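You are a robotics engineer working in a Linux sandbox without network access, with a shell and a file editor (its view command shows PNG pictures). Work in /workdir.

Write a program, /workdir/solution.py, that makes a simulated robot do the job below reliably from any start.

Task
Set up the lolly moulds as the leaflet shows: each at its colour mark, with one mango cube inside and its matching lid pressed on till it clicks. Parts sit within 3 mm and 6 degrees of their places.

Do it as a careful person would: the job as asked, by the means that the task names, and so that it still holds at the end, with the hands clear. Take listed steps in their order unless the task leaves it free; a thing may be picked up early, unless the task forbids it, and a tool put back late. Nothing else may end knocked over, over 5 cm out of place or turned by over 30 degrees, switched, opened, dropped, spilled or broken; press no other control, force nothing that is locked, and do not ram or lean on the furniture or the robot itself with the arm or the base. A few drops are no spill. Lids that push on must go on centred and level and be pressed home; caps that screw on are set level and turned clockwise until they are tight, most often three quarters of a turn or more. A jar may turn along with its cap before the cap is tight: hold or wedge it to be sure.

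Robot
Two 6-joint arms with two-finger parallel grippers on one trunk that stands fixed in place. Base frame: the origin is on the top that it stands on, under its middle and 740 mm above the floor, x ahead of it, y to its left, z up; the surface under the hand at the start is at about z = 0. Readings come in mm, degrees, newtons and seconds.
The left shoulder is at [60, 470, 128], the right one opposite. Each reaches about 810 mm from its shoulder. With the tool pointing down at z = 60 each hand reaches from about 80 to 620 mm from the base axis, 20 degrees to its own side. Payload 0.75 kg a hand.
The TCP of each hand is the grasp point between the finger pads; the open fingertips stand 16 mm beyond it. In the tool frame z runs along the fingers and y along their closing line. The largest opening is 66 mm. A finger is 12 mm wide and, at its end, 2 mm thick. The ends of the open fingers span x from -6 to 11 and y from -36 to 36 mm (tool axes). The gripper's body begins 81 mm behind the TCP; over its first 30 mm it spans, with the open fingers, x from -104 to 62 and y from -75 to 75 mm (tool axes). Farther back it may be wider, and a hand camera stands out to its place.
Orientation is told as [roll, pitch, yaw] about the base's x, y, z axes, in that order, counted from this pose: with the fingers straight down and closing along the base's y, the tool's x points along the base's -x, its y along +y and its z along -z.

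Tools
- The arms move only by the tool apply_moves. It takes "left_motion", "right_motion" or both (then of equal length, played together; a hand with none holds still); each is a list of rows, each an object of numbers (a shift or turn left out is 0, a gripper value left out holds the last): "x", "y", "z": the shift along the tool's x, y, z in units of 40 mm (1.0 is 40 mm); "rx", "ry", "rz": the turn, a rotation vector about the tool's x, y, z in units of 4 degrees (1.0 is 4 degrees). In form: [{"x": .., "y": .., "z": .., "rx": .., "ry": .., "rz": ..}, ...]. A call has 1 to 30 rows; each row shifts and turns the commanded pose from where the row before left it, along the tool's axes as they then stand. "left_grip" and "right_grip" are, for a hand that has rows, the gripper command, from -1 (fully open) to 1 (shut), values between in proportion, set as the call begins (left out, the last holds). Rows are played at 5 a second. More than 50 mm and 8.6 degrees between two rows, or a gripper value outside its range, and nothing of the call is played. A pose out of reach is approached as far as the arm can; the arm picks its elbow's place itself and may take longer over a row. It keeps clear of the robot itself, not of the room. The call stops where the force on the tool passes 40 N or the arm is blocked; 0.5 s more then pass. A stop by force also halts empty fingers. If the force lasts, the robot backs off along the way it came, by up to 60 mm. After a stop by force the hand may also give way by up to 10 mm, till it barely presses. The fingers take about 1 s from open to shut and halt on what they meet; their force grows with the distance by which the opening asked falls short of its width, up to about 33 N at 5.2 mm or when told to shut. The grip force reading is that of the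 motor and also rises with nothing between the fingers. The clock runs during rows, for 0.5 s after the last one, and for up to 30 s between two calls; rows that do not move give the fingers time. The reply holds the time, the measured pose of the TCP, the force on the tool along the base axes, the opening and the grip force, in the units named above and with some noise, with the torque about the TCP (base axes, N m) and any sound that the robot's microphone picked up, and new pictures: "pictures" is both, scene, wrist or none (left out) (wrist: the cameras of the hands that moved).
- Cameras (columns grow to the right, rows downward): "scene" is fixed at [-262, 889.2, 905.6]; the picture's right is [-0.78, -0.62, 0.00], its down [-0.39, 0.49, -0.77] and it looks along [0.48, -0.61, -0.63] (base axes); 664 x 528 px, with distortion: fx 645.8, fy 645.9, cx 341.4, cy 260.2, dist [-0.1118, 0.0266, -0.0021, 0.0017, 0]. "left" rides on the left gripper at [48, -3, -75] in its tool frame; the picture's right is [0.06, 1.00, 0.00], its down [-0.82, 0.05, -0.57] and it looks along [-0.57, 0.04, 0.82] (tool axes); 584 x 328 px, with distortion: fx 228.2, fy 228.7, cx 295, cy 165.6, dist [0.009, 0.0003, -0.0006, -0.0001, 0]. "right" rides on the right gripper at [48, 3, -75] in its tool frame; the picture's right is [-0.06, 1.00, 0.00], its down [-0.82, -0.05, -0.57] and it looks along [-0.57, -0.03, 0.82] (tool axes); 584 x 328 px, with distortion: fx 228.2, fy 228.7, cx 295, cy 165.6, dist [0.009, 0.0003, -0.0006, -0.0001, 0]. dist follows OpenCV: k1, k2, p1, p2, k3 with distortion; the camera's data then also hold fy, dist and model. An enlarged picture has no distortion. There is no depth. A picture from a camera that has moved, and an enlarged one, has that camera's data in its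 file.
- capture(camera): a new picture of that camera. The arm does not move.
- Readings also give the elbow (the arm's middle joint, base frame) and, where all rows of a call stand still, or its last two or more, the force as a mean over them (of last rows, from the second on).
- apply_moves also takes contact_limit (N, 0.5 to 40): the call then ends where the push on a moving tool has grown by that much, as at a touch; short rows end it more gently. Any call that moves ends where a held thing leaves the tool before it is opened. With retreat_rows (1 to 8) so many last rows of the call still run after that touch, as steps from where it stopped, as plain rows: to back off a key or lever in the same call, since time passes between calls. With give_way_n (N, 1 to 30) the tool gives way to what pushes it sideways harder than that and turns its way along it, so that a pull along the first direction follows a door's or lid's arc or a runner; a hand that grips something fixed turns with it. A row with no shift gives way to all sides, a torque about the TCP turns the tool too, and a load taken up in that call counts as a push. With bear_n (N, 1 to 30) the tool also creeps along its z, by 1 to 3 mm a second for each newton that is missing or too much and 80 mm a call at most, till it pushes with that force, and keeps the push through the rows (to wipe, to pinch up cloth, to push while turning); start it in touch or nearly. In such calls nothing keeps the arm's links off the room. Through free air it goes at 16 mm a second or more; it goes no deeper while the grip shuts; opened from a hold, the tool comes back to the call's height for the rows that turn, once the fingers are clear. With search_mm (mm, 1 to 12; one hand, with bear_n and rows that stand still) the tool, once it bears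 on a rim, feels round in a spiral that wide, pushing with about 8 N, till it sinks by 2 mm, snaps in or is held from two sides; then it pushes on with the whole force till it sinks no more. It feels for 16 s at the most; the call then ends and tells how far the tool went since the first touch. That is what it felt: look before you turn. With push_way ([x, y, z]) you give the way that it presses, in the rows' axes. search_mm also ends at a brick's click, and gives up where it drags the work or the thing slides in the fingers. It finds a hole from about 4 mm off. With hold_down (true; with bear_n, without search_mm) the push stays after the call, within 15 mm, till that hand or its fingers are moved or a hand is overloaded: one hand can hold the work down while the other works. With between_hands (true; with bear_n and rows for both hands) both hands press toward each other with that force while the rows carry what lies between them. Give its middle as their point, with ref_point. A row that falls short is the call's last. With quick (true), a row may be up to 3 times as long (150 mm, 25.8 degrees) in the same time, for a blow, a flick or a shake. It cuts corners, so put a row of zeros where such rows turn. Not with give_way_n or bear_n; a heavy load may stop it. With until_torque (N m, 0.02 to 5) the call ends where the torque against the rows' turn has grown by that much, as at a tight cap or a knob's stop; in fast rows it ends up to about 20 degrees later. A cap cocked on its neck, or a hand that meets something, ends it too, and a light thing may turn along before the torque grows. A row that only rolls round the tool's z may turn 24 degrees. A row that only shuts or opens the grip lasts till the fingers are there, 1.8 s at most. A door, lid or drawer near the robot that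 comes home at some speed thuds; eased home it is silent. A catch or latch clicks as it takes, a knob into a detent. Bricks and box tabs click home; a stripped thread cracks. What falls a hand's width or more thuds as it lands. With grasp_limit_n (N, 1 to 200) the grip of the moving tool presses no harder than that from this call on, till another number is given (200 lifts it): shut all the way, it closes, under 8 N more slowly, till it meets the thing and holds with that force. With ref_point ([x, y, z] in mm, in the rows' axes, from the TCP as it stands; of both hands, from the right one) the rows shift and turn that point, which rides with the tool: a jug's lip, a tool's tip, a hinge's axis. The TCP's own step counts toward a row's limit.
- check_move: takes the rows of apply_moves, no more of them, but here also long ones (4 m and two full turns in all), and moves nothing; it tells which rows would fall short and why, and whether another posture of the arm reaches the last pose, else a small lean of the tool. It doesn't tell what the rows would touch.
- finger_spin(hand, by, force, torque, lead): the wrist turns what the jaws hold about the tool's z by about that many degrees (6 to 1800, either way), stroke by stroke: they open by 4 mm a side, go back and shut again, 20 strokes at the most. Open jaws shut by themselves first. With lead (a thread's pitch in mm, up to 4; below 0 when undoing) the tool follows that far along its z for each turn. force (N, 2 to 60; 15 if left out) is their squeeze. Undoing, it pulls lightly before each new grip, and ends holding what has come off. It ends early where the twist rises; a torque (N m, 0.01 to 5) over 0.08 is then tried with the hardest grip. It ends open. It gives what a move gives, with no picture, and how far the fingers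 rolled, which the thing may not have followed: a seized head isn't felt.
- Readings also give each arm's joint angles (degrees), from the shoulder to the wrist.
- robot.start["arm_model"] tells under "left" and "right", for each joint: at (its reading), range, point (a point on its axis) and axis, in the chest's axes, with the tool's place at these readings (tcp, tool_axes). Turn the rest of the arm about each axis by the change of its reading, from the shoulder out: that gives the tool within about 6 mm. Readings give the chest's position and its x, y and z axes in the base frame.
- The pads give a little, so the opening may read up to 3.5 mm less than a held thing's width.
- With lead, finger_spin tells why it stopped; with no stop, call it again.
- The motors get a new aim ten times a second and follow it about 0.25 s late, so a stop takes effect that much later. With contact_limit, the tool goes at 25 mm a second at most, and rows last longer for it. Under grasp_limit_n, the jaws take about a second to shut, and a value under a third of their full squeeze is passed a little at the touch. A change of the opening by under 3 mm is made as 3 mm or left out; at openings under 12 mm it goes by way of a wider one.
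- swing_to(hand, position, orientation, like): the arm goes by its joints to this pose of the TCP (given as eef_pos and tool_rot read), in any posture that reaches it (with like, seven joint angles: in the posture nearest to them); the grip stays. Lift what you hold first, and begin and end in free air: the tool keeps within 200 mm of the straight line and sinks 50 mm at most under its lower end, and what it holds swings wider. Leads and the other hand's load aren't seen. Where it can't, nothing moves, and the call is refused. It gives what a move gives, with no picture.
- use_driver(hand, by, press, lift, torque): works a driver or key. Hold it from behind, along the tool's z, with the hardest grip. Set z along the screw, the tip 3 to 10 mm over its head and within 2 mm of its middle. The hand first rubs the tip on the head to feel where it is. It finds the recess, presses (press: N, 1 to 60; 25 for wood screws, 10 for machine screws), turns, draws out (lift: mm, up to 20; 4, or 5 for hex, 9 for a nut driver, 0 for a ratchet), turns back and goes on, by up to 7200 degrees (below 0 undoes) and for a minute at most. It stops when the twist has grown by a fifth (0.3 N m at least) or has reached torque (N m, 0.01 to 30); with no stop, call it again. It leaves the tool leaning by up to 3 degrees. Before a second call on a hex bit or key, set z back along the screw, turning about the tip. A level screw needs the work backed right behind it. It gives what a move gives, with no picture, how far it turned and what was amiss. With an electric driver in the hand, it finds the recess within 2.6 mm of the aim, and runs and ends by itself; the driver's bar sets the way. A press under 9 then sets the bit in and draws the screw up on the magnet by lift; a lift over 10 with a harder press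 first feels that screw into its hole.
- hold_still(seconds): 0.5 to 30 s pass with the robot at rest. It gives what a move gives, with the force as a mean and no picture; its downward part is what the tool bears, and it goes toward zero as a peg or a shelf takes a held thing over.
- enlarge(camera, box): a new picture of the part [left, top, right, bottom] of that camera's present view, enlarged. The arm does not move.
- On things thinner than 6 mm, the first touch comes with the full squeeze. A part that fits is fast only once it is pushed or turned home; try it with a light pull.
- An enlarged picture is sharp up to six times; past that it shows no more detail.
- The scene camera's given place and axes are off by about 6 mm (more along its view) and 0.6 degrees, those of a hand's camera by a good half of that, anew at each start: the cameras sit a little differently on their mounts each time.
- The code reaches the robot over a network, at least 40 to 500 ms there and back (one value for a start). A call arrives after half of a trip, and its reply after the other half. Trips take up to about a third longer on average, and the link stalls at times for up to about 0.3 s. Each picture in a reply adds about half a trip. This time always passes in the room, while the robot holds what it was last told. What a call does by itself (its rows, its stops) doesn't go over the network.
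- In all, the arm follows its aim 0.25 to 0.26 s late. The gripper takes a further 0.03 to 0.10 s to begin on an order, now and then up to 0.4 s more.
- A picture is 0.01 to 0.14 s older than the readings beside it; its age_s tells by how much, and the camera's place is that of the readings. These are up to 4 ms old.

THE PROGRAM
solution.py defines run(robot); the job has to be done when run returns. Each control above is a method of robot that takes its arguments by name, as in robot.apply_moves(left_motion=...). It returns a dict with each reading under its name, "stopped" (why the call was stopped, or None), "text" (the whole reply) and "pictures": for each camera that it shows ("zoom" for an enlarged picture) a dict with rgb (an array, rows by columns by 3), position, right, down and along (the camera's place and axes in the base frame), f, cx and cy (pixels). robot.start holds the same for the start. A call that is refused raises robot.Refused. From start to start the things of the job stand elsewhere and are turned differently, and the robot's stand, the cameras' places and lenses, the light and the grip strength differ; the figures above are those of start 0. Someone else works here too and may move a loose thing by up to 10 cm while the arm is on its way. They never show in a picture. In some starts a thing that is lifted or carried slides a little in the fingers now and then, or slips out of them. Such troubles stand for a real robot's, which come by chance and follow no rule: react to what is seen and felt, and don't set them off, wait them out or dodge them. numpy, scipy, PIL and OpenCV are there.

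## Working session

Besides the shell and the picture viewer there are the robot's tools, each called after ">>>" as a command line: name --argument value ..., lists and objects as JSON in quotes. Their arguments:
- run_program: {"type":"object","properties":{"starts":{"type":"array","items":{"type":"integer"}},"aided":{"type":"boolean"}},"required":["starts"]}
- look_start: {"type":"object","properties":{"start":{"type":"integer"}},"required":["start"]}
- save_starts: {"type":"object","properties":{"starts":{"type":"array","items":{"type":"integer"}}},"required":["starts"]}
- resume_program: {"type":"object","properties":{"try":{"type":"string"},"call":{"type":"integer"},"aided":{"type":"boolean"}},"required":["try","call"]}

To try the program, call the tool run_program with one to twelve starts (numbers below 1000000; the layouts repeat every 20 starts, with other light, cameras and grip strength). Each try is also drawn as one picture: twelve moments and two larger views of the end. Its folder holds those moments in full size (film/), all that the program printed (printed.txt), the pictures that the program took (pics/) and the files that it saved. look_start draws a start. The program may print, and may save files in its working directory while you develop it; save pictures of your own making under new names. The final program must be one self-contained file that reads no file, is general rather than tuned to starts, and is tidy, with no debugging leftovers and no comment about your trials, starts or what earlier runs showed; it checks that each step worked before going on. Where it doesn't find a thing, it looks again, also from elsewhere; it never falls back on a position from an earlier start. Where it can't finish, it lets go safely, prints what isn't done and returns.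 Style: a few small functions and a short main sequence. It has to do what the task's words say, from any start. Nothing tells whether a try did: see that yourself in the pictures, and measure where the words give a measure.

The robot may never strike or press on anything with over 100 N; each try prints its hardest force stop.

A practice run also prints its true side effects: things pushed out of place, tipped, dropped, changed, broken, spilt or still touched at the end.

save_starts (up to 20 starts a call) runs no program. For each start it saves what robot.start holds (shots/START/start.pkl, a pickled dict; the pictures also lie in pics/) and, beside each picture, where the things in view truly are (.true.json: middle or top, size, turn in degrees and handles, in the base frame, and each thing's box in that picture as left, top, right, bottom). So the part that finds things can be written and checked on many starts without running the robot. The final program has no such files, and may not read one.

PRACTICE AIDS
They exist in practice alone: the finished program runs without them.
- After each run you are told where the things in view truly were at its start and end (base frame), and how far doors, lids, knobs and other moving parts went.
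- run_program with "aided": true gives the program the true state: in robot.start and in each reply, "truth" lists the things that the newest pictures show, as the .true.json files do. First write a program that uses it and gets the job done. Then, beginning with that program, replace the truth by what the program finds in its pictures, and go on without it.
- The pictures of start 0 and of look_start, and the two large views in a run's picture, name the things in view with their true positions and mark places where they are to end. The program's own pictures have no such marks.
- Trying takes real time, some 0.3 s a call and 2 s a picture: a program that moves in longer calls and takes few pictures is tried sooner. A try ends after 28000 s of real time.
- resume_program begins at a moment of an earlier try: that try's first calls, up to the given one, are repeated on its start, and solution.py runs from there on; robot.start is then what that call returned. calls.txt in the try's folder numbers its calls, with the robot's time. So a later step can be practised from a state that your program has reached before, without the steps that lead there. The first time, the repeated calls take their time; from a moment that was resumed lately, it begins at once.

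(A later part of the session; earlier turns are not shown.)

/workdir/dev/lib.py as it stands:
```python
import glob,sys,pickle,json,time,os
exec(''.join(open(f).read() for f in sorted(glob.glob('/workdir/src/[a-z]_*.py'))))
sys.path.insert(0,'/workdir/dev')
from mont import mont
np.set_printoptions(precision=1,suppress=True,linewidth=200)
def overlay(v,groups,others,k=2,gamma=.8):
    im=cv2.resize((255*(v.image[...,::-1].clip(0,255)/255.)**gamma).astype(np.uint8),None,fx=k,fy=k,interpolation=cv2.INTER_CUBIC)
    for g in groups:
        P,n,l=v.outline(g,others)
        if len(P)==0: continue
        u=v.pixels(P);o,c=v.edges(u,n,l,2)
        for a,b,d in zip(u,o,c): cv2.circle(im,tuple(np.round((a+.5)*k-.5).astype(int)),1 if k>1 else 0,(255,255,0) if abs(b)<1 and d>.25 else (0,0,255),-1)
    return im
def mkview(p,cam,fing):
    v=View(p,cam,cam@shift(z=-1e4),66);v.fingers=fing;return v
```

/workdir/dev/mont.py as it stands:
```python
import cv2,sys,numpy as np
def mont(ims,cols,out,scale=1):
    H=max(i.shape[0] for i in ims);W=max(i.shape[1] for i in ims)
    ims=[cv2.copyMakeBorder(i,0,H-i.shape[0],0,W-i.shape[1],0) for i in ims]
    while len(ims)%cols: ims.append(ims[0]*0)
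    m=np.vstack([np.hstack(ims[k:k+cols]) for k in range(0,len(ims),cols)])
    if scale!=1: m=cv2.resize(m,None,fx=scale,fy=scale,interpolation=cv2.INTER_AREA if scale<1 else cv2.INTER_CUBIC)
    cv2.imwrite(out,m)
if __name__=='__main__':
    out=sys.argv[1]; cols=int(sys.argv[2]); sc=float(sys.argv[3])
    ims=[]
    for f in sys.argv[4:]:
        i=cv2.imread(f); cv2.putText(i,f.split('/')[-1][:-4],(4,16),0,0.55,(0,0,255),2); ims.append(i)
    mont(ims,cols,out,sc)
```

```bash
cd /workdir; cat src/d_arm.py src/e_scene.py src/f_plan.py
```

```text
# ---------------------------------------------------------------- the arms

class Arm:
    """One arm. Its poses are true ones: the readings, corrected by the calibrated errors."""

    # Expected errors: six joint offsets, the sag of three joints, the camera's shift and turn on its mount.
    SPREAD = np.r_[[2.0] * 6, [0.3] * 3, [3.5] * 3, [0.35] * 3]
    # How far friction lets each joint trail its command, and the torque (N m) that bends it by one degree.
    PLAY = np.array([0.1, 0.55, 0.3, 0, 0, 0])
    STIFFNESS = np.array([1.5, 5.3, 4.5, 1.3, 1.6, 1.0])

    def __init__(self, robot, name):
        self.robot, self.name = robot, name
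        model = robot.start["arm_model"][name]
        joints = np.array([model["point"][i] for i in (1, 3, 5)] + [model["tcp"]])
        self.shoulder = joints[0] + robot.start["chest position"]
        self.links = norm(np.diff(joints, axis=0), axis=1)
        self.errors, self.ways = np.zeros(len(self.SPREAD)), np.zeros(6)
        self.held, self.in_hand, self.clicked = None, None, False
        self.note(robot.start)
        self.mount = inv(self.reading) @ camera_pose(robot.start["pictures"][name])

    def note(self, reply):
        """Takes in a reply: where the hand is, whether it still holds its thing and whether that has clicked."""
        self.reply, self.clicked = reply, self.clicked or "snap" in reply["text"]
        rotation = Rotation.from_euler("xyz", self.read("tool_rot"), degrees=True).as_matrix()
        self.reading = frame(rotation, self.read("eef_pos")) @ pointing(0, 0)
        if self.held and self.read("width") < WIDTH[self.held.kind] - 6:
            self.held = None
        elif self.held:
            self.held.pose = self.pose() @ self.in_hand

    def read(self, key):
        return self.reply[f"{self.name}_{key}"]

    def forward(self, q):
        pose = shift(*self.shoulder) @ turn("z", q[0]) @ turn("y", q[1]) @ shift(z=self.links[0]) @ turn("y", q[2])
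        return pose @ shift(z=self.links[1]) @ turn("z", q[3]) @ turn("y", q[4]) @ turn("z", q[5]) @ shift(z=self.links[2])

    def wrist(self, pose):
        return pose[:3, 3] - self.links[2] * pose[:3, 2] - self.shoulder

    def joints(self, pose):
        wrist, (upper, fore, _) = self.wrist(pose), self.links
        bend = np.arccos(np.clip((wrist @ wrist - upper ** 2 - fore ** 2) / (2 * upper * fore), -1, 1))
        slope = heading((wrist[2], norm(wrist[:2]))) - heading((upper + fore * np.cos(bend), fore * np.sin(bend)))
        m = (turn("z", heading(wrist)) @ turn("y", slope + np.degrees(bend))).T @ pose
        return np.array([heading(wrist), slope, np.degrees(bend), heading(m[:, 2]), lean(m), heading((-m[2, 0], m[2, 1]))])

    def bent(self, pose, change):
        q = self.joints(pose)
        return self.forward(q + change) @ inv(self.forward(q)) @ pose

    def corrected(self, pose, errors):
        upper, fore, last = np.sin(np.radians(np.cumsum(self.joints(pose)[[1, 2, 4]])))
        sag = np.array([0, errors[6] * (upper + 0.6 * fore), errors[7] * fore, 0, errors[8] * last, 0])
        return self.bent(pose, errors[:6] + sag)

    def pose(self):
        return self.corrected(self.reading, self.errors)

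    def camera(self, reading, errors):
        return self.corrected(reading, errors) @ self.mount @ screw(errors[9:])

    def above(self, pose):
        return (self.pose() - pose)[2, 3]

    def settle(self):
        self.note(self.robot.hold_still(seconds=0.5))

    def look(self):
        self.settle()
        picture = self.robot.capture(camera=self.name)["pictures"][self.name]
        self.reading = camera_pose(picture) @ inv(self.mount)
        return View(picture, self.camera(self.reading, self.errors), self.pose(), self.read("width"))

    def play(self, rows, grip=None, **options):
        if grip is not None:
            options[f"{self.name}_grip"] = float(np.clip(1 - grip / 33, -1, 1))
        try:
            self.note(self.robot.apply_moves(**{f"{self.name}_motion": rows}, **options))
        except self.robot.Refused:
            return False
        return not self.reply["stopped"]

    def move(self, *poses, step=30, **options):
        """Goes straight from pose to pose, taking up the play of each joint that turns back; false if it was stopped."""
        now, last, ways, rows = self.reading, self.pose(), self.ways, []
        for pose in poses:
            change, last = self.joints(pose) - self.joints(last), pose
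            self.ways = np.where(np.abs(change) > 0.1, np.sign(change), self.ways)
            goal = self.corrected(pose, -self.errors)
            goal = self.bent(goal @ inv(self.corrected(goal, self.errors)) @ pose, (self.ways - ways) * self.PLAY)
            way, spin = goal[:3, 3] - now[:3, 3], unscrew(inv(now) @ goal)[3:]
            count = int(max(norm(way) / step, norm(spin) / 7)) + 1
            for _ in range(count):
                row = np.r_[way @ now[:3, :3], spin] / count
                rows.append(dict(zip(("x", "y", "z", "rx", "ry", "rz"), (row / ((40,) * 3 + (4,) * 3)).tolist())))
                now = now @ screw(row)
        return all(self.play(rows[i:i + 30], **options) for i in range(0, len(rows), 30))

    def creep(self, tool, way, distances, **options):
        """Nears the pose along the way, each move making up for the error of the last; false if it meets something."""
        return all(self.move(shift(*(-distance * way)) @ tool, **options) and (tool - self.pose())[:3, 3] @ way < distance + 9
                   for distance in distances)

    def advance(self, tool, distances, opening):
        return self.creep(tool, tool[:3, 2], distances, step=12, grip=opening)

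    def lower(self, tool, *heights):
        return self.creep(tool, np.array([0, 0, -1]), heights, step=7)

    def offset(self, tool):
        """How far the held thing is from where it would be with the tool at this pose."""
        return ((self.pose() - tool) @ self.in_hand)[:3, 3]

    def centre(self, tool):
        """Swings the wrist, whose joints have the least play, until the held thing is straight over its goal."""
        for _ in range(3):
            pose, miss = self.pose(), self.offset(tool)[:2]
            if norm(miss) < 0.6:
                break
            pivot = self.wrist(pose) + self.shoulder
            x, y = np.degrees(miss / (placed(pose, self.in_hand[:3, 3]) - pivot)[2])
            self.move(shift(*pivot) @ turn("x", y) @ turn("y", -x) @ shift(*-pivot) @ pose)

    def touch(self, tool):
        """Sinks in small steps until the held thing bears lightly on something."""
        for _ in range(8):
            if self.clicked or self.read("ft_force")[2] > 8.5:
                break
            self.move(shift(z=self.above(tool) - 2.2) @ tool, step=3)

    def push(self, force):
        """Aims past the pose by as much as the joints bend when the held thing presses straight down with the force."""
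        pose = self.pose()
        levers = np.degrees([((self.bent(pose, joint) - pose) @ self.in_hand)[2, 3] for joint in np.eye(6)]) / 1000
        return self.move(self.bent(pose, (self.read("ft_force")[2] - force) * levers / self.STIFFNESS), step=5)

    def lift(self, height):
        return self.move(self.within_reach(shift(z=height) @ self.pose()), step=12)

    def within_reach(self, pose, limit=596):
        """The pose, drawn in level toward the shoulder as far as the arm needs."""
        wrist = self.wrist(pose)
        excess = max(0, 1 - np.sqrt(max(limit ** 2 - wrist[2] ** 2, 0)) / norm(wrist[:2]))
        return shift(*(-excess * wrist[:2])) @ pose

    def raised(self, pose):
        """The pose, lifted until the hand and what it holds pass over everything on the table."""
        points = hand(self.read("width"))
        if self.held:
            points = np.r_[points, placed(self.in_hand, [(0, 0, -40 * (self.held.kind == "lid") - 10)])]
        return self.within_reach(shift(z=max(0, 145 - placed(pose, points)[:, 2].min())) @ pose)

    def route(self, goal):
        """Poses that lead over the things to the goal. The tool turns as the joints would, so none runs into its limit."""
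        start = self.pose()
        if near(start, goal, 25, 20):
            return [goal]
        up, over = self.raised(start), self.raised(goal)
        a, b = self.joints(up), self.joints(over)
        count = int(max(apart(up, over) / 30, norm(b - a) / 8)) + 1
        return [up, *(self.raised(frame(self.forward(a + f * (b - a))[:3, :3], (up + f * (over - up))[:3, 3]))
                      for f in np.arange(1, count + 1) / count), goal]

    def travel(self, goal, **options):
        """Goes to the goal, a second time if the joints' friction has stopped it, unless it has lost its thing."""
        held = self.held
        return any(self.move(*self.route(goal), **options) for _ in range(2) if self.held is held)

    def park(self):
        rest = shift(230, self.shoulder[1] * 1.1, 230) @ pointing(0, 0)
        return near(self.pose(), rest, 40, 20) or self.travel(rest)


# ---------------------------------------------------------------- what is on the table

# Each kind and colour of part, and how many there are of it.
PARTS = {("stand", "white"): 1, **{(kind, colour): 2 for kind in ("mould", "lid") for colour in COLOURS}, ("cube", "mango"): 6}


class Scene:
    """What is known of the things on the table."""

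    def __init__(self):
        self.things = []
        self.empty = {}  # for each hole, what View.contents gives while its mould is empty
        self.first_spot = {"stand": (330, -40), "mould": (330, 300), "cube": (200, 300), "lid": (330, -330)}

    @property
    def stand(self):
        return next((t for t in self.things if t.kind == "stand"), None)

    def missing(self):
        return [part for part, count in PARTS.items() if sum((t.kind, t.colour) == part for t in self.things) < count]

    def seat(self, hole, kind):
        return self.stand.pose @ shift(hole.x, hole.y, SEAT[kind]) @ turn("z", hole.yaw)

    def open_holes(self, kind):
        return [hole for hole in HOLES if not any(t.kind == kind and t.hole == hole for t in self.things)]

    def at(self, hole):
        return [t for t in self.things if norm((t.pose - self.seat(hole, "mould"))[:2, 3]) < 25]

    def suitable(self, kind, hole):
        """The loose things that may go to the hole. If one lies on it already, no other will do."""
        loose = [t for t in self.things if t.kind == kind and not t.hole]
        return [t for t in [t for t in self.at(hole) if t in loose] or loose if t.colour in (hole.colour, "mango")]

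    def forget(self, thing):
        self.things.remove(thing)
        self.first_spot[thing.kind] = thing.middle()[:2]

    def locate(self, view, thing, guess=None):
        """Fits the thing to the picture, from its pose or the guess. If it isn't there, it stays and false is returned."""
        group = [thing] + [t for t in self.things if t.hole and thing is self.stand]
        before, reset = [t.pose for t in group], (thing.resting() if guess is None else guess) @ inv(thing.pose)
        for t in group:
            t.pose = reset @ t.pose
        freedom = ON_MOULD if thing.rest is LAID else ON_SURFACE
        view.fit(group, self.things, freedom, (10, 8, 6, 4, 3))
        if thing.kind in ("lid", "cube"):
            trials = [Thing(thing.kind, thing.colour, thing.rest, shift(*thing.middle()) @ turn("z", yaw) @ shift(*-thing.middle()) @ thing.pose)
                      for yaw in range(0, SYMMETRY[thing.kind], 15)]
            others = [t for t in self.things if t is not thing]
            thing.pose = max(trials, key=lambda t: view.fit([t], others, (1, 1, 0.1, 0.1, 0.1, 8), (3, 0))[0]).pose
        score = view.fit(group, self.things, freedom, (3, 0, 0))[0]
        if score > (0.5 if thing.kind == "stand" else 0.6) and (len(group) > 1 or view.filled(thing, self.things)[0] > 0.45):
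            thing.seen = view
            return True
        for t, pose in zip(group, before):
            t.pose = pose
        return False

    def follow_stand(self, view):
        """Locates the stand with all that is in it, also if it has been moved."""
        stand = self.stand
        return self.locate(view, stand) or any(near(guess, stand.pose, 130, 60) and self.locate(view, stand, guess)
                                               for guess in view.guesses(stand, [], 6))

    def discover(self, view):
        for kind, colour in self.missing():
            for rest in RESTS[kind]:
                for pose in view.guesses(Thing(kind, colour, rest), self.things, 8):
                    thing = Thing(kind, colour, rest, pose)
                    free = lambda: all(t.distance(thing.middle()[None])[0] > 5 for t in self.things)
                    if free() and self.locate(view, thing) and free() and (kind == "stand" or view.filled(thing, self.things)[1] > 0.5):
                        self.things.append(thing)

    def update(self, view):
        """Checks the loose things that the picture should show, and takes in those that it shows anew."""
        doubted = []
        for thing in [t for t in self.things if t.kind != "stand" and not t.hole]:
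            colour, visible = view.filled(thing, self.things)
            if visible > 0.55 and (colour < 0.4 or norm(thing.middle() - view.eye) < 220) and not self.locate(view, thing):
                doubted.append(thing)
        for thing in doubted:
            self.forget(thing)
        self.discover(view)
        self.things += [t for t in doubted if view.filled(t, self.things)[0] > 0.4
                        and all(norm(t.middle() - other.middle()) > 35 for other in self.things)]


# ---------------------------------------------------------------- choosing how to take and put a thing

TILTS = (0, 12, 24, 34, 42, 49, 56, -15, -30)
PAD = shift(x=-4, z=-8)  # from the middle of the finger pads to the TCP
BACK = shift(z=-70)  # from a grasp to where the hand looks before it
RISE = {"mould": 72, "cube": 25, "lid": 53}  # from a thing's place up to where it is aimed
# The tool's possible poses in the frame of the thing that it holds.
GRIPS = {kind: [shift(z=height) @ pointing(0, tilt) @ PAD for tilt in tilts]
         for kind, height, tilts in (("mould", 66, TILTS), ("cube", 4, (0, 20)), ("lid", 26, TILTS))}


def effort(arm, tool, via, opening, obstacles):
    """How awkward it is for the arm to work at this pose and at the one that it comes by."""
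    reach = max(norm(arm.wrist(tool)), norm(arm.wrist(via)))
    if reach > 602:
        return np.inf
    q = np.abs([arm.joints(tool), arm.joints(via)])
    slack = min(((175, 84, 168, 175, 126, 175) - q).min(), q[:, 4].min() - 5)
    if slack < 3:
        return np.inf
    points = np.concatenate([placed(tool + f * (via - tool), hand(opening)) for f in (0, 0.25, 0.5)])
    gap = min([t.distance(points).min() for t in obstacles if norm(t.middle() - tool[:3, 3]) < 330] + [points[:, 2].min() + 2])
    leaflet = (points[:, 0] - 0.55 * points[:, 2] - 480).max()
    cost = max(0, reach - 575) ** 2 / 25 + max(0, 15 - slack) ** 2 / 8 + max(0, 10 - gap) ** 2 + max(0, leaflet) / 2
    return cost + (180 - lean(tool)) / 4 + (q[0, 3] + q[0, 5]) / 40 if gap > 0 else np.inf


def easiest(arm, tools, via, opening, obstacles):
    """The cost and the pose of the best of these tool poses. The one that the hand is at is preferred."""
    now = arm.pose()
    costs = [effort(arm, tool, via(tool), opening, obstacles) - 6 * near(now, via(tool), 40, 7) for tool in tools]
    return min(costs), tools[int(np.argmin(costs))]


def best_put(scene, arm, thing, in_hand, hole):
    """The cost and the tool's pose with which the held thing is best put at the hole."""
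    kind, seat = thing.kind, scene.seat(hole, thing.kind)
    if kind == "cube":
        tools = [shift(*seat[:2, 3], 91 + abs(tilt) / 12) @ pointing(azimuth, tilt) @ shift(*-in_hand[:3, 3])
                 for tilt in TILTS for azimuth in range(0, 360, 15)]
    else:
        tools = [seat @ turn("z", yaw) @ inv(in_hand) for yaw in range(0, 360, SYMMETRY[kind])]
    apart_from = [thing, *scene.at(hole)]
    return easiest(arm, tools, lambda tool: shift(z=RISE[kind]) @ tool, WIDTH[kind] + 11, [t for t in scene.things if t not in apart_from])


def best_take(scene, arms, things, hole):
    """The least cost of bringing one of the things to the hole, and the plan: arm, thing, tool pose and grip."""
    best = np.inf, None
    for arm, grip in product(arms, GRIPS[things[0].kind] if things else []):
        takes = [(*easiest(arm, [thing.pose @ turn("z", yaw) @ grip for yaw in range(0, 360, SYMMETRY[thing.kind])],
                           lambda tool: tool @ BACK, WIDTH[thing.kind] + 18, [t for t in scene.things if t is not thing]), thing)
                 for thing in things]
        cost, tool, thing = min(takes, key=lambda take: take[0])
        if cost - 6 < best[0]:
            cost += best_put(scene, arm, thing, inv(grip), hole)[0]
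            if cost < best[0]:
                best = cost, (arm, thing, tool, grip)
    return best


def next_place(scene, arms, hole):
    """Where a lid for the hole goes next: there or, if that is awkward, loosely onto a free mould to be taken anew."""
    lids, extra = scene.suitable("lid", hole), 25
    best = best_take(scene, arms, lids, hole)[0], hole
    for free, yaw in product(scene.open_holes("lid"), range(5, 180, 15)):
        place = Hole(free.x, free.y, hole.colour, yaw)
        if best[0] > extra + 8 and not any(t.kind == "lid" for t in scene.at(place)):
            cost = extra + best_take(scene, arms, [Thing("lid", hole.colour, LAID, scene.seat(place, "lid"))], hole)[0]
            if cost < best[0]:
                best = min(best, (cost + best_take(scene, arms, lids, place)[0], place))
    return best[1]
```

```bash
cd /workdir; cat src/g_steps.py
```

```text
# ---------------------------------------------------------------- looking round

SPOTS = [(x, y) for x in (330, 200, 470) for y in (-40, 130, -210, 300, -380, 450, -540)]


def survey_pose(arm, x, y, swing=0, tilt=0, back=150):
    """A pose from which the camera has this spot of the table in the clear part of its picture."""
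    pose = shift(x, y, 50) @ pointing(heading((x, y) - arm.shoulder[:2]) + swing, tilt) @ shift(z=-back)
    return arm.within_reach(shift(z=max(0, 175 - pose[2, 3])) @ pose, 585)


def go(arms, arm, pose, **options):
    """Sends one arm to the pose, the other being out of its way."""
    for other in arms:
        if other is not arm:
            other.park()
    return arm.travel(pose, **options)


def search(scene, arms, kind):
    """Looks over the table, likely spots first and then from other sides, until no thing of this kind is missing."""
    def complete():
        return all(kind != other for other, _ in scene.missing())

    for swing, (x, y) in product((0, 100), sorted(SPOTS, key=lambda spot: norm(np.subtract(spot, scene.first_spot[kind])))):
        if complete():
            break
        arm = arms[int(y < 0)]
        go(arms, arm, survey_pose(arm, x, y, swing * np.sign(y), back=180), grip=66)
        scene.update(arm.look())
    return complete()


def adjust(arms, shots, stand):
    """Finds the arms' errors and the stand's pose that explain the shots best; returns each shot's miss."""
    n = len(Arm.SPREAD)

    def misses(x):
        pose, found = shift(x[-3], x[-2]) @ turn("z", x[-1]), []
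        for arm, reading, seen, weight in shots:
            now = arm.camera(reading, x[arms.index(arm) * n:][:n] * Arm.SPREAD) @ seen
            found.append(weight @ np.r_[(now - pose)[:3, 3], unscrew(now @ inv(pose))[3:]])
        return np.array(found)

    x = np.r_[np.concatenate([arm.errors / Arm.SPREAD for arm in arms]), stand.pose[:2, 3], heading(stand.pose[:, 0])]
    x = least_squares(lambda x: np.r_[misses(x).ravel(), x[:-3]], x, loss="soft_l1", f_scale=2.5).x
    for arm, errors in zip(arms, x[:-3].reshape(2, n)):
        arm.errors = errors * Arm.SPREAD
    stand.pose = shift(x[-3], x[-2]) @ turn("z", x[-1])
    return norm(misses(x), axis=1)


def calibrate(arms, stand):
    """Lets each hand camera see the stand from all round, which tells how far the arm's readings are off."""
    shots, misses = [], None
    for arm in arms[::-1]:
        for swing, tilt in ((0, 0), (-70, 10), (-140, -15), (-140, -45), (-30, 45), (30, 25), (70, 10), (140, -15), (140, -45), (0, 50)):
            go(arms, arm, survey_pose(arm, *stand.pose[:2, 3], swing, tilt, 130))
            view = arm.look()
            seen = Thing("stand", "white", stand.rest)
            for seen.pose in [stand.pose] + view.guesses(seen, [], 4):
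                score, information = view.fit([seen], [], ANY_POSE, (10, 10, 8, 6, 5, 4, 3, 3, 0, 0))
                if score > 0.5 and view.filled(seen, [])[0] > 0.4:
                    spread = inv(information) * 2 + np.diag([0.2] * 3 + [0.08] * 3) ** 2
                    shots.append((arm, arm.reading, inv(view.camera) @ seen.pose, inv(np.linalg.cholesky(spread))))
                    misses = adjust(arms, shots, stand)
                    break
    while len(shots) > 1 and misses.max() > 6:
        del shots[misses.argmax()]
        misses = adjust(arms, shots, stand)
    return all(sum(shot[0] is arm for shot in shots) >= 7 for arm in arms)


def prepare(scene, arms):
    """Finds the stand, calibrates the arms on it and then finds all the other things."""
    for _ in range(3):
        scene.things = []
        if not search(scene, arms, "stand"):
            return False
        if calibrate(arms, scene.stand):
            scene.things = [scene.stand]
            for kind in ("lid", "mould", "cube"):
                search(scene, arms, kind)
            return True
        for arm in arms:
            arm.errors = 0 * arm.errors
    return False


def look_down(scene, arms, hole):
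    """A picture from straight above the hole."""
    def cost(arm, pose):
        reached = arm.within_reach(pose)
        return effort(arm, reached, reached, 66, []) + 2 * apart(pose, reached) + apart(arm.pose(), pose) / 15

    spot = scene.seat(hole, "mould")[:2, 3]
    options = [(arm, shift(*spot, 255) @ pointing(heading(spot - arm.shoulder[:2]) + swing, -32) @ shift(*-arm.mount[:3, 3]))
               for arm in arms for swing in (-150, -120, -90, 90, 120, 150)]
    arm, pose = min(options, key=lambda option: cost(*option))
    go(arms, arm, arm.within_reach(pose))
    view = arm.look()
    scene.follow_stand(view)
    return view


def check(scene, arms, kind, hole, clicked=False, least=0.1):
    """Looks whether a thing of this kind is at the hole, and notes it there. A lid that hasn't clicked is still loose."""
    view = look_down(scene, arms, hole)
    seat, mould = scene.seat(hole, kind), Thing("mould", hole.colour, None, scene.seat(hole, "mould"))
    home = hole if kind != "lid" or (clicked and hole in HOLES) else None
    things = [Thing(kind, "mango" if kind == "cube" else hole.colour, LAID, seat @ way, home) for way in [shift()] + ASKEW * (not home)]
    if kind == "cube":
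        thing, there = things[0], view.contents(mould) - scene.empty[hole] > least
    else:
        scores = [view.fit([t], scene.things, (6, 6, 5, 2, 2, 3), (12, 8, 6, 4, 3, 0))[0] * (apart(t.pose, seat) < 15) for t in things]
        thing = things[int(np.argmax(scores))]
        there = max(scores) > 0.55 and view.filled(thing, scene.things)[0] > 0.15
    if there:
        thing.pose = seat if home else shift(z=(seat - thing.pose)[2, 3] + 3) @ thing.pose
        scene.things.append(thing)
        if kind == "mould":
            scene.empty[hole] = view.contents(mould)
    return there


def recover(scene, arms, kind):
    """Makes sure that all things of this kind are known. One that isn't on the table may have fallen into the stand."""
    return search(scene, arms, kind) or any(
        check(scene, arms, kind, hole._replace(colour=colour) if kind == "lid" else hole, least=0.05)
        for other, colour in scene.missing() for hole in scene.open_holes(kind) if other == kind)


# ---------------------------------------------------------------- taking and putting

def approach(scene, arms, kind, hole):
    """Brings a hand before a thing that suits the hole, until a look from there confirms the plan."""
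    view = None
    for _ in range(6):
        plan = best_take(scene, arms, scene.suitable(kind, hole), hole)[1]
        if plan is None:
            return None
        arm, thing, tool, _ = plan
        if view and thing.seen is view and near(arm.pose(), tool @ BACK, 15, 16):
            return plan
        go(arms, arm, tool @ BACK, grip=66)
        view = arm.look()
        scene.update(view)


def take(scene, arm, thing, tool, grip):
    """Closes the hand on the thing and lifts it; false if the thing has gone or the hand has met it."""
    before, width = thing.middle(), WIDTH[thing.kind]
    if arm.advance(tool, (52, 38), width + 18) and scene.locate(arm.look(), thing) and norm(thing.middle() - before) < 10:
        tool = shift(*(thing.middle() - before)) @ tool
        if arm.advance(tool, (24, 14, 6, 0), width + 18):
            arm.play([{}] * 4, grip=0, grasp_limit_n=4 if thing.kind == "cube" else 200)
            if abs(arm.read("width") - width) < 6:
                arm.held, arm.in_hand, arm.clicked = thing, inv(arm.pose()) @ tool @ inv(grip), False
                arm.lift(45)
                measure_held(scene, arm, arm.look())
                return True
            arm.play([{}] * 3, grip=width + 18)
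    arm.move(tool @ BACK)
    return False


def measure_held(scene, arm, view):
    """Finds how a mould or lid sits in the fingers. It may have slid, or swung about the line on which they close."""
    thing, tool, fits = arm.held, arm.pose(), []
    if thing is None or thing.kind == "cube":
        return thing is not None
    for sunk, slide, swing, doubt in ((0, 4, 0.4, 0), (7, 4, 0.4, 0.01), (0, 10, 0.4, 0.1), (0, 10, 10, 0.2)):
        thing.pose = shift(z=-sunk) @ tool @ arm.in_hand
        score = view.fit([thing], scene.things, (slide, 2, slide, 0.4, swing, 1), (1.6 * slide, slide, 0.6 * slide, 4, 3, 0), tool)[0]
        fits.append((score - doubt, thing.pose))
    score, pose = max(fits, key=lambda fit: fit[0])
    if score > 0.55:
        arm.in_hand = inv(tool) @ pose
    thing.pose = tool @ arm.in_hand
    return score > 0.55


def lookouts(scene, arm, over):
    """Poses from which to look at the stand: this one if it shows half of the holes, then others above the stand."""
    x, y, z = placed(inv(over @ arm.mount) @ scene.stand.pose, [(hole.x, hole.y, 52) for hole in HOLES]).T
    shown = (np.abs(x) < 1.1 * z) & (np.abs(y + 0.3 * z) < 0.38 * z)
    middle = scene.stand.pose[:2, 3]
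    swing = (heading(-over[:, 0]) - heading(middle - arm.shoulder[:2]) + 180) % 360 - 180
    above = [(np.clip(swing, -150, 150), 0, 130), (0, -10, 170), (-70, -10, 230), (70, -10, 230)]
    return [over] * int(shown.sum() >= 3) + [arm.raised(survey_pose(arm, *middle, *way)) for way in above]


def aim(scene, arm, hole):
    """Looks at the stand and the held thing, and brings that over its place. Returns the tool's goal, or None."""
    thing, misses, sure = arm.held, 0, False
    for _ in range(8):
        cost, tool = best_put(scene, arm, thing, arm.in_hand, hole)
        over = shift(z=RISE[thing.kind]) @ tool
        if not arm.held or cost == np.inf:
            return None
        if sure and arm.travel(over):
            return tool
        poses, before = lookouts(scene, arm, over), scene.stand.pose
        arm.travel(poses[misses % len(poses)])
        view = arm.look()
        seen = scene.follow_stand(view) & (measure_held(scene, arm, view) or misses >= 2)
        sure, misses = seen and near(before, scene.stand.pose, 20, 10), misses + (not seen)


def drop(arm, tool):
    """Lets the held cube go in the mould's mouth. The fingers shut again, lest they wedge there and lift the mould."""
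    for _ in range(3):
        if abs(arm.above(tool)) < 3 or not arm.lower(tool, 0):
            break
    arm.play([{}] * 4, grip=arm.read("width") + 7)
    arm.play([{}] * 5, grip=4)
    return not arm.held


def press(arm, tool):
    """Presses the held lid ever harder until it clicks, then takes the load off again."""
    for force in (14, 21, 27, 32, 35):
        if arm.clicked or arm.above(tool) < -8 or not arm.push(force):
            break
    arm.push(4)
    return arm.clicked


def feel(arm, tool):
    """Touches the held lid down, each time where its seat most likely is, and presses it home where it sinks over the rim."""
    steps = np.arange(-7, 7.1, 0.25)
    seats, goal, drifts, last = box(steps, steps, [0]), tool, [], np.array([0, 0, RIM])
    for _ in range(20):
        arm.touch(goal)
        spot = arm.offset(tool)
        if not arm.held or ((arm.clicked or spot[2] < last[2] - 2) and press(arm, goal)):
            break
        if not drifts or spot[2] > last[2] + 2:
            # The search begins anew if the lid has slid in the fingers or its last touch was in the seat after all.
            belief = (1 + (norm((seats - last)[:, :2], axis=1) / 2) ** 2) ** -2
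        belief *= 1 - 0.9 * np.exp(-(norm((seats - spot)[:, :2], axis=1) / 1.5) ** 2)
        drifts.append(arm.offset(goal) * (1, 1, 0))
        likeliest = seats[gaussian_filter(belief.reshape(len(steps), -1), 3).argmax()] + (0, 0, spot[2] - RIM)
        goal, last = shift(*(likeliest - np.sum(drifts, 0) / (len(drifts) + 1))) @ tool, spot
        arm.lower(goal, 16, 11.5, 8)
        arm.centre(goal)
    return arm.clicked


def put(arm, tool, hole):
    """Lowers the held thing to its place, where a lid is pressed home; false if it didn't get there."""
    kind = arm.held.kind
    outside, inside = {"mould": ((62, 55, 49), (39, 26, 13, 2)), "cube": ((15, 7), ()), "lid": ((38, 26, 17, 10), ())}[kind]
    arm.settle()
    if not arm.lower(tool, *outside):
        return False
    arm.centre(tool)
    if not (arm.lower(tool, *inside) and arm.held):
        return False
    if kind == "cube":
        return drop(arm, tool)
    if kind == "lid":
        return feel(arm, tool) if hole in HOLES else arm.lower(tool, 5)
    return True


def deliver(scene, arm, hole, source):
    """Puts the held thing at the hole or, failing that, back."""
    kind = arm.held.kind
    for _ in range(4):
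        tool = aim(scene, arm, hole) if arm.held else None
        if tool is None:
            break
        if put(arm, tool, hole):
            return
        arm.lift(max(20, RISE[kind] - arm.above(tool)))
    if arm.held and arm.travel(shift(z=55) @ source @ inv(arm.in_hand)):
        arm.lower(source @ inv(arm.in_hand), 46, 38, 26, 14, 2)


def let_go(arm):
    if arm.held:
        arm.held = None
        arm.play([{}] * 4, grip=arm.read("width") + 14)
    arm.lift(35)
    arm.move(arm.within_reach(arm.pose() @ shift(z=-55)), grip=66)


def serve(scene, arms, kind, hole):
    """Fetches a thing of this kind, puts it at the hole and looks whether it is there."""
    plan = approach(scene, arms, kind, hole)
    if plan is None:
        return
    arm, thing, source = plan[0], plan[1], plan[1].pose
    if take(scene, *plan):
        if arm.held:
            deliver(scene, arm, hole, source)
        let_go(arm)
        scene.forget(thing)
        check(scene, arms, kind, hole, arm.clicked)


def fill(scene, arms, kind, arm):
    """Serves all holes with this kind, the farthest from the arm first. A hole that gives trouble is put off."""
    tries = Counter()
    while holes := [hole for hole in scene.open_holes(kind) if tries[hole] < 8]:
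        hole = min(holes, key=lambda hole: (not scene.suitable(kind, hole), tries[hole] // 4, -norm(scene.seat(hole, kind)[:3, 3] - arm.shoulder)))
        tries[hole] += 1 if recover(scene, arms, kind) else 4
        if hole in scene.open_holes(kind):
            serve(scene, arms, kind, next_place(scene, arms, hole) if kind == "lid" else hole)
    return not scene.open_holes(kind)


def run(robot):
    scene, arms = Scene(), [Arm(robot, "left"), Arm(robot, "right")]
    if not prepare(scene, arms):
        print("Nothing is done: the stand could not be found and measured.")
    else:
        for kind, arm in (("mould", arms[0]), ("cube", arms[0]), ("lid", arms[1])):
            if not fill(scene, arms, kind, arm):
                marks = ", ".join(hole.colour for hole in scene.open_holes(kind))
                print(f"Not done: the {kind}s at these marks, and the steps after them: {marks}.")
                break
    for arm in arms:
        arm.park()
```

```bash
cd /workdir; cat dev/wrap.py; cat dev/show.py; cat dev/checkall.py; cat dev/sum.sh dev/lg.sh; ls runs | tail -30
```

```text
# ======== dev tracing (not part of the final program)
import pickle as _pk, time as _time, traceback as _tb
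np.set_printoptions(precision=1, suppress=True, linewidth=250)
_LOG = open("log.txt", "w"); _VIEWS = []; _S = {"calls": 0}
def _log(*a):
    print(f"[{_S['calls']}]", *a, file=_LOG, flush=True)
def _fmt(x):
    if isinstance(x, Thing): return f"{x.colour[0]}{x.kind}@{x.middle().round()}"
    if isinstance(x, Arm): return x.name
    if isinstance(x, np.ndarray) and x.shape == (4, 4): return f"<{x[:3,3]} az{heading(-x[:,0]):.0f} t{180-lean(x):.0f}>"
    if isinstance(x, (Scene, View)): return ""
    if isinstance(x, Hole): return f"H{x.x},{x.y},{x.colour[0]},{x.yaw}"
    if isinstance(x, (tuple, list)): return "(" + " ".join(_fmt(y) for y in x) + ")"
    if isinstance(x, float): return f"{x:.2f}"
    return str(x)
def _trace(name):
    f = globals().get(name)
    if f is None: return
    def g(*a, **k):
        r = f(*a, **k); _log(name, _fmt([x for x in a if not isinstance(x, (list, Scene, View))]), "->", _fmt(r)); return r
    globals()[name] = g
for _n in ("calibrate", "approach", "take", "aim", "put", "press", "feel", "drop", "check", "next_place", "let_go"): _trace(_n)
_adj = adjust
def adjust(arms, shots, stand):
    r = _adj(arms, shots, stand)
    if len(shots) >= 17: _log("adjust", len(shots), r.max().round(1), unscrew(stand.pose))
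    return r
_mh = measure_held
def measure_held(scene, arm, view, *a):
    b = arm.in_hand; r = _mh(scene, arm, view, *a); d = arm.in_hand
    if not arm.held: _log("held LOST"); return r
    m = placed(inv(arm.held.pose), arm.held.middle())
    _log("held", r, "moved in tool axes", placed(d, m) - placed(b, m), unscrew(d @ inv(b))[3:]); return r
_loc = Scene.locate
def _locate(self, view, thing, *a, **k):
    b = thing.pose; r = _loc(self, view, thing, *a, **k)
    if thing.kind == "stand" and thing in self.things: _log("stand", r, (thing.pose - b)[:3, 3], round(unscrew(thing.pose @ inv(b))[5], 2))
    return r
Scene.locate = _locate
_upd = Scene.update
def _update(self, view, *a, **k):
    b = {t: t.middle() for t in self.things}; _upd(self, view, *a, **k)
    ch = ["-" + _fmt(t) for t in b if t not in self.things] + ["+" + _fmt(t) for t in self.things if t not in b]
    ch += [f"~{_fmt(t)}{t.middle()-b[t]}" for t in self.things if t in b and norm(t.middle() - b[t]) > 3]
    if ch: _log("update", *ch)
Scene.update = _update
_se = search
def search(scene, arms, kind):
    c = _S["calls"]; r = _se(scene, arms, kind)
    if c != _S["calls"]: _log("search", kind, "looks", (_S["calls"] - c) // 3, "->", r)
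    return r
_co = View.contents
def _contents(self, m): r = _co(self, m); _log("contents", m.colour, round(r, 3)); return r
View.contents = _contents
_vi = View.__init__
def _vinit(self, picture, *a): _vi(self, picture, *a); self.picture = picture
View.__init__ = _vinit
_put = put
def put(arm, tool, *a):
    _S["goal"] = tool
    try: return _put(arm, tool, *a)
    finally: _S.pop("goal")
_touch = Arm.touch
def _touchw(self, tool): _touch(self, tool); _log("touched", self.offset(_S["goal"]), self.read("ft_force")[2])
Arm.touch = _touchw
_look = Arm.look
def _snap():
    if _VIEWS and "scene" in _S: _VIEWS[-1]["things"] = [(t.kind, t.colour, t.rest, t.pose, t.hole and tuple(t.hole)) for t in _S["scene"].things]
def _lookw(self):
    v = _look(self)
    if len(_VIEWS) > 420: raise RuntimeError("too many looks")
    _VIEWS.append(dict(call=_S["calls"], arm=self.name, picture={k: x for k, x in v.picture.items() if k != "rgb"}, camera=v.camera, tool=self.pose(), width=self.read("width"), in_hand=self.in_hand if self.held else None, truth=_S.get("truth"), tag=_S.pop("tag", None), reading=self.reading))
    _snap(); _VIEWS[-1]["before"] = _VIEWS[-1].get("things"); _S["fresh"] = True
    _log("look", len(_VIEWS) - 1, self.name, _fmt(self.pose())); return v
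Arm.look = _lookw
_play = Arm.play
def _playw(self, rows, grip=None, **o):
    if _S.pop("fresh", 0): _snap()
    r = _play(self, rows, grip, **o); p = self.reply
    extra = [l for l in p["text"].split("\n") if not l.startswith(("left", "right", "chest", "t:")) and l.strip()]
    where = _fmt(self.pose())
    if "goal" in _S: where = f"d{((self.pose() - _S['goal']) @ self.in_hand)[:3, 3]} r{unscrew(self.pose() @ inv(_S['goal']))[3:]}"
    _log(f"  {self.name[0]} n{len(rows)} {where} F{np.array(self.read('ft_force'))} w{self.read('width')}/{self.read('gripper_force')}", "" if grip is None else f"g{grip:.0f}", {k: _fmt(x) for k, x in o.items()} or "", "STOP " + p["stopped"] if p["stopped"] else "", *extra)
    return r
Arm.play = _playw
_si = Scene.__init__
def _sinit(self, *a): _si(self, *a); _S["scene"] = self
Scene.__init__ = _sinit
_ai = Arm.__init__
def _ainit(self, *a): _ai(self, *a); _S[self.name] = self
Arm.__init__ = _ainit
_run = run
class _Robot:
    def __init__(self, r): self._r = r
    def __getattr__(self, n):
        if n in ("apply_moves", "hold_still"): _S["calls"] += 1
        return getattr(self._r, n)
    def capture(self, **k):
        _S["calls"] += 1; p = self._r.capture(**k); _S["truth"] = p.get("truth")
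        for t in _S["truth"] or []:
            if t["name"] == "lolly stand" and (t["centre"][:2], t["yaw"]) != _S.get("st"): _S["st"] = (t["centre"][:2], t["yaw"]); _log("TRUE stand", *_S["st"])
        return p
def run(robot):
    robot = _Robot(robot)
    t0 = _time.time(); c0 = _time.process_time()
    try: _run(robot)
    except Exception: _log(_tb.format_exc()); print(_tb.format_exc()[-600:])
    try: _snap(); _pk.dump(dict(fixed=1, views=_VIEWS, errors={n: _S[n].errors for n in ("left", "right")}), open("views.pkl", "wb"))
    except Exception as e: print("pickle", e)
    import re as _re
    _L = open("log.txt").read(); _n = lambda p: len(_re.findall(p, _L))
    print({k: v for k, v in dict(stop=_n("STOP"), take=_n("take.*False"), put=_n("put.*False"), held=_n("held False"), lost=_n("held LOST"), stand=_n("stand False"), check=_n("check.*-> False"), aim=_n("aim.*None"), appr=_n("approach.*None"), thud=_n("thud"), touch=_n("touched"), press=_n("press.*False"), relay=_n(r"put.*H\S+,\w,[1-9]")).items() if v})
    print(f"calls {_S['calls']} looks {len(_VIEWS)} real {_time.time()-t0:.0f} cpu {_time.process_time()-c0:.0f}")
# show.py run out cols scale look... : overlays of what the program believed after each look
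exec(open('/workdir/dev/lib.py').read())
def load(run):
    D=pickle.load(open(f'/workdir/runs/{run}/views.pkl','rb'))
    fs=[f for f in sorted(glob.glob(f'/workdir/runs/{run}/pics/*.png'),key=lambda f:int(os.path.basename(f).split('_')[0])) if not os.path.basename(f).startswith('000') and f.endswith(('left.png','right.png'))]
    for d,f in zip(D['views'],fs[-len(D['views']):]): d['file']=f
    for n in ('left','right'):
        V=[d for d in D['views'] if d['arm']==n and 'reading' in d]
        if not V or 'fixed' in D: continue
        st=pickle.load(open(f'/workdir/shots/{int(run.split("start")[1])%20}/start.pkl','rb'));p=st['pictures'][n]
        rd=frame(Rotation.from_euler('xyz',st[n+'_tool_rot'],degrees=True).as_matrix(),st[n+'_eef_pos'])@pointing(0,0)
        m=inv(rd)@frame(Rotation.from_matrix(np.c_[p['right'],p['down'],p['along']]).as_matrix(),p['position'])
        D['mount',n]=m
        for d in V: d['stale']=d['tool'];d['tool']=d['camera']@inv(m@screw(D['errors'][n][9:]))
    return D
def view(d):
    return View(dict(d['picture'],rgb=np.ascontiguousarray(cv2.imread(d['file'])[...,::-1])),d['camera'],d['tool'],d['width'])
def things(d,key='things'):
    out=[]
    for k,c,r,p,h in d.get(key) or []:
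        t=Thing(k,c,r,p);t.hole=h and Hole(*(tuple(h)+(0,))[:4]);out.append(t)
    return out
if __name__=='__main__':
    D=load(sys.argv[1]);ims=[]
    for a in sys.argv[4:]:
        d=D['views'][int(a.rstrip('r'))];v=view(d);T=things(d)
        im=overlay(v,[[t] for t in T] if not a.endswith('r') else [],T,2);cv2.putText(im,a,(6,40),0,1.2,(0,0,255),3);ims.append(im)
    mont(ims,int(sys.argv[2]),'/tmp/z.png',float(sys.argv[3]))
import sys,re
src=open('/workdir/dev/show.py').read().split("if __name__")[0]; exec(src)
np.set_printoptions(precision=1,suppress=True,linewidth=200)
col={c[0]:c for c in COLOURS};from collections import Counter;C=Counter()
for r in sorted(glob.glob('/workdir/runs/'+sys.argv[1]+'*')):
    r=os.path.basename(r);D=load(r);k=None
    for l in open(f'/workdir/runs/{r}/log.txt'):
        m=re.match(r'\[\d+\] look (\d+)',l)
        if m: k=int(m[1])
        m=re.match(r'\[(\d+)\] check \((\w+) H(\S+),(\S+),(\w),(\d+) ?(\w*)\) -> (\w+)',l)
        if not m: continue
        d=D['views'][k];sc=Scene();sc.things=things(d);hole=Hole(int(m[3]),int(m[4]),col[m[5]],int(m[6]));v=view(d)
        look_down=lambda *a:v
        kind='lid' if m[2]=='cube' else m[2];seat=sc.seat(hole,kind)
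        sc.things=[t for t in sc.things if not(t.kind==kind and apart(t.pose,seat)<20)]
        got=check(sc,None,kind,hole,m[7]=='True');C[m[2],m[7],m[8],got]+=1
        if (m[2]=='cube' and got) or (m[2]!='cube' and str(got)!=m[8]) or (got and not sc.things[-1].hole): print(r,k,m[2],m[8],got,unscrew(inv(seat)@sc.things[-1].pose))
print(C)
#!/bin/bash
for r in /workdir/runs/$1*; do echo "== $(basename $r) $(head -3 $r/printed.txt | tr '\n' ' ')"; grep -E "STOP|held LOST|approach.*None|search.*False|press.*False|put.*False|take.*False|held False|stand False|Trace|thud|check.*-> False|aim.*None|best_take.*None" $r/log.txt | sed -E 's/<[^>]*>//g; s/  +/ /g' | cut -c1-${3:-130} | head -${2:-10}; done
#!/bin/bash
# lg.sh run from to
awk -F'[][]' -v a=$2 -v b=$3 '$2>=a && $2<=b' /workdir/runs/$1/log.txt | sed -E 's/(left|right) joints allow[^]]*\]//; s/  +/ /g; s/grasp_limit_n/lim/' | cut -c1-${4:-190}
016_start37
016_start38
016_start39
017_start33
018_start33
019_start33
020_start20
020_start25
020_start26
020_start27
020_start28
020_start29
020_start33
020_start35
020_start36
020_start39
020_start41
020_start42
021_start26
021_start28
021_start40
021_start43
021_start44
021_start45
021_start46
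021_start47
021_start49
021_start50
021_start51
021_start52
```

```bash
cd /workdir; cat dev/lib.py; df -h /workdir | tail -1; python3 dev/show.py 021_start44 2 0.6 52 52r 97 97r
```

```text
import glob,sys,pickle,json,time,os
exec(''.join(open(f).read() for f in sorted(glob.glob('/workdir/src/[a-z]_*.py'))))
sys.path.insert(0,'/workdir/dev')
from mont import mont
np.set_printoptions(precision=1,suppress=True,linewidth=200)
def overlay(v,groups,others,k=2,gamma=.8):
    im=cv2.resize((255*(v.image[...,::-1].clip(0,255)/255.)**gamma).astype(np.uint8),None,fx=k,fy=k,interpolation=cv2.INTER_CUBIC)
    for g in groups:
        P,n,l=v.outline(g,others)
        if len(P)==0: continue
        u=v.pixels(P);o,c=v.edges(u,n,l,2)
        for a,b,d in zip(u,o,c): cv2.circle(im,tuple(np.round((a+.5)*k-.5).astype(int)),1 if k>1 else 0,(255,255,0) if abs(b)<1 and d>.25 else (0,0,255),-1)
    return im
def mkview(p,cam,fing):
    v=View(p,cam,cam@shift(z=-1e4),66);v.fingers=fing;return v
/dev/vda        252G  5.1G   77G   7% /
```

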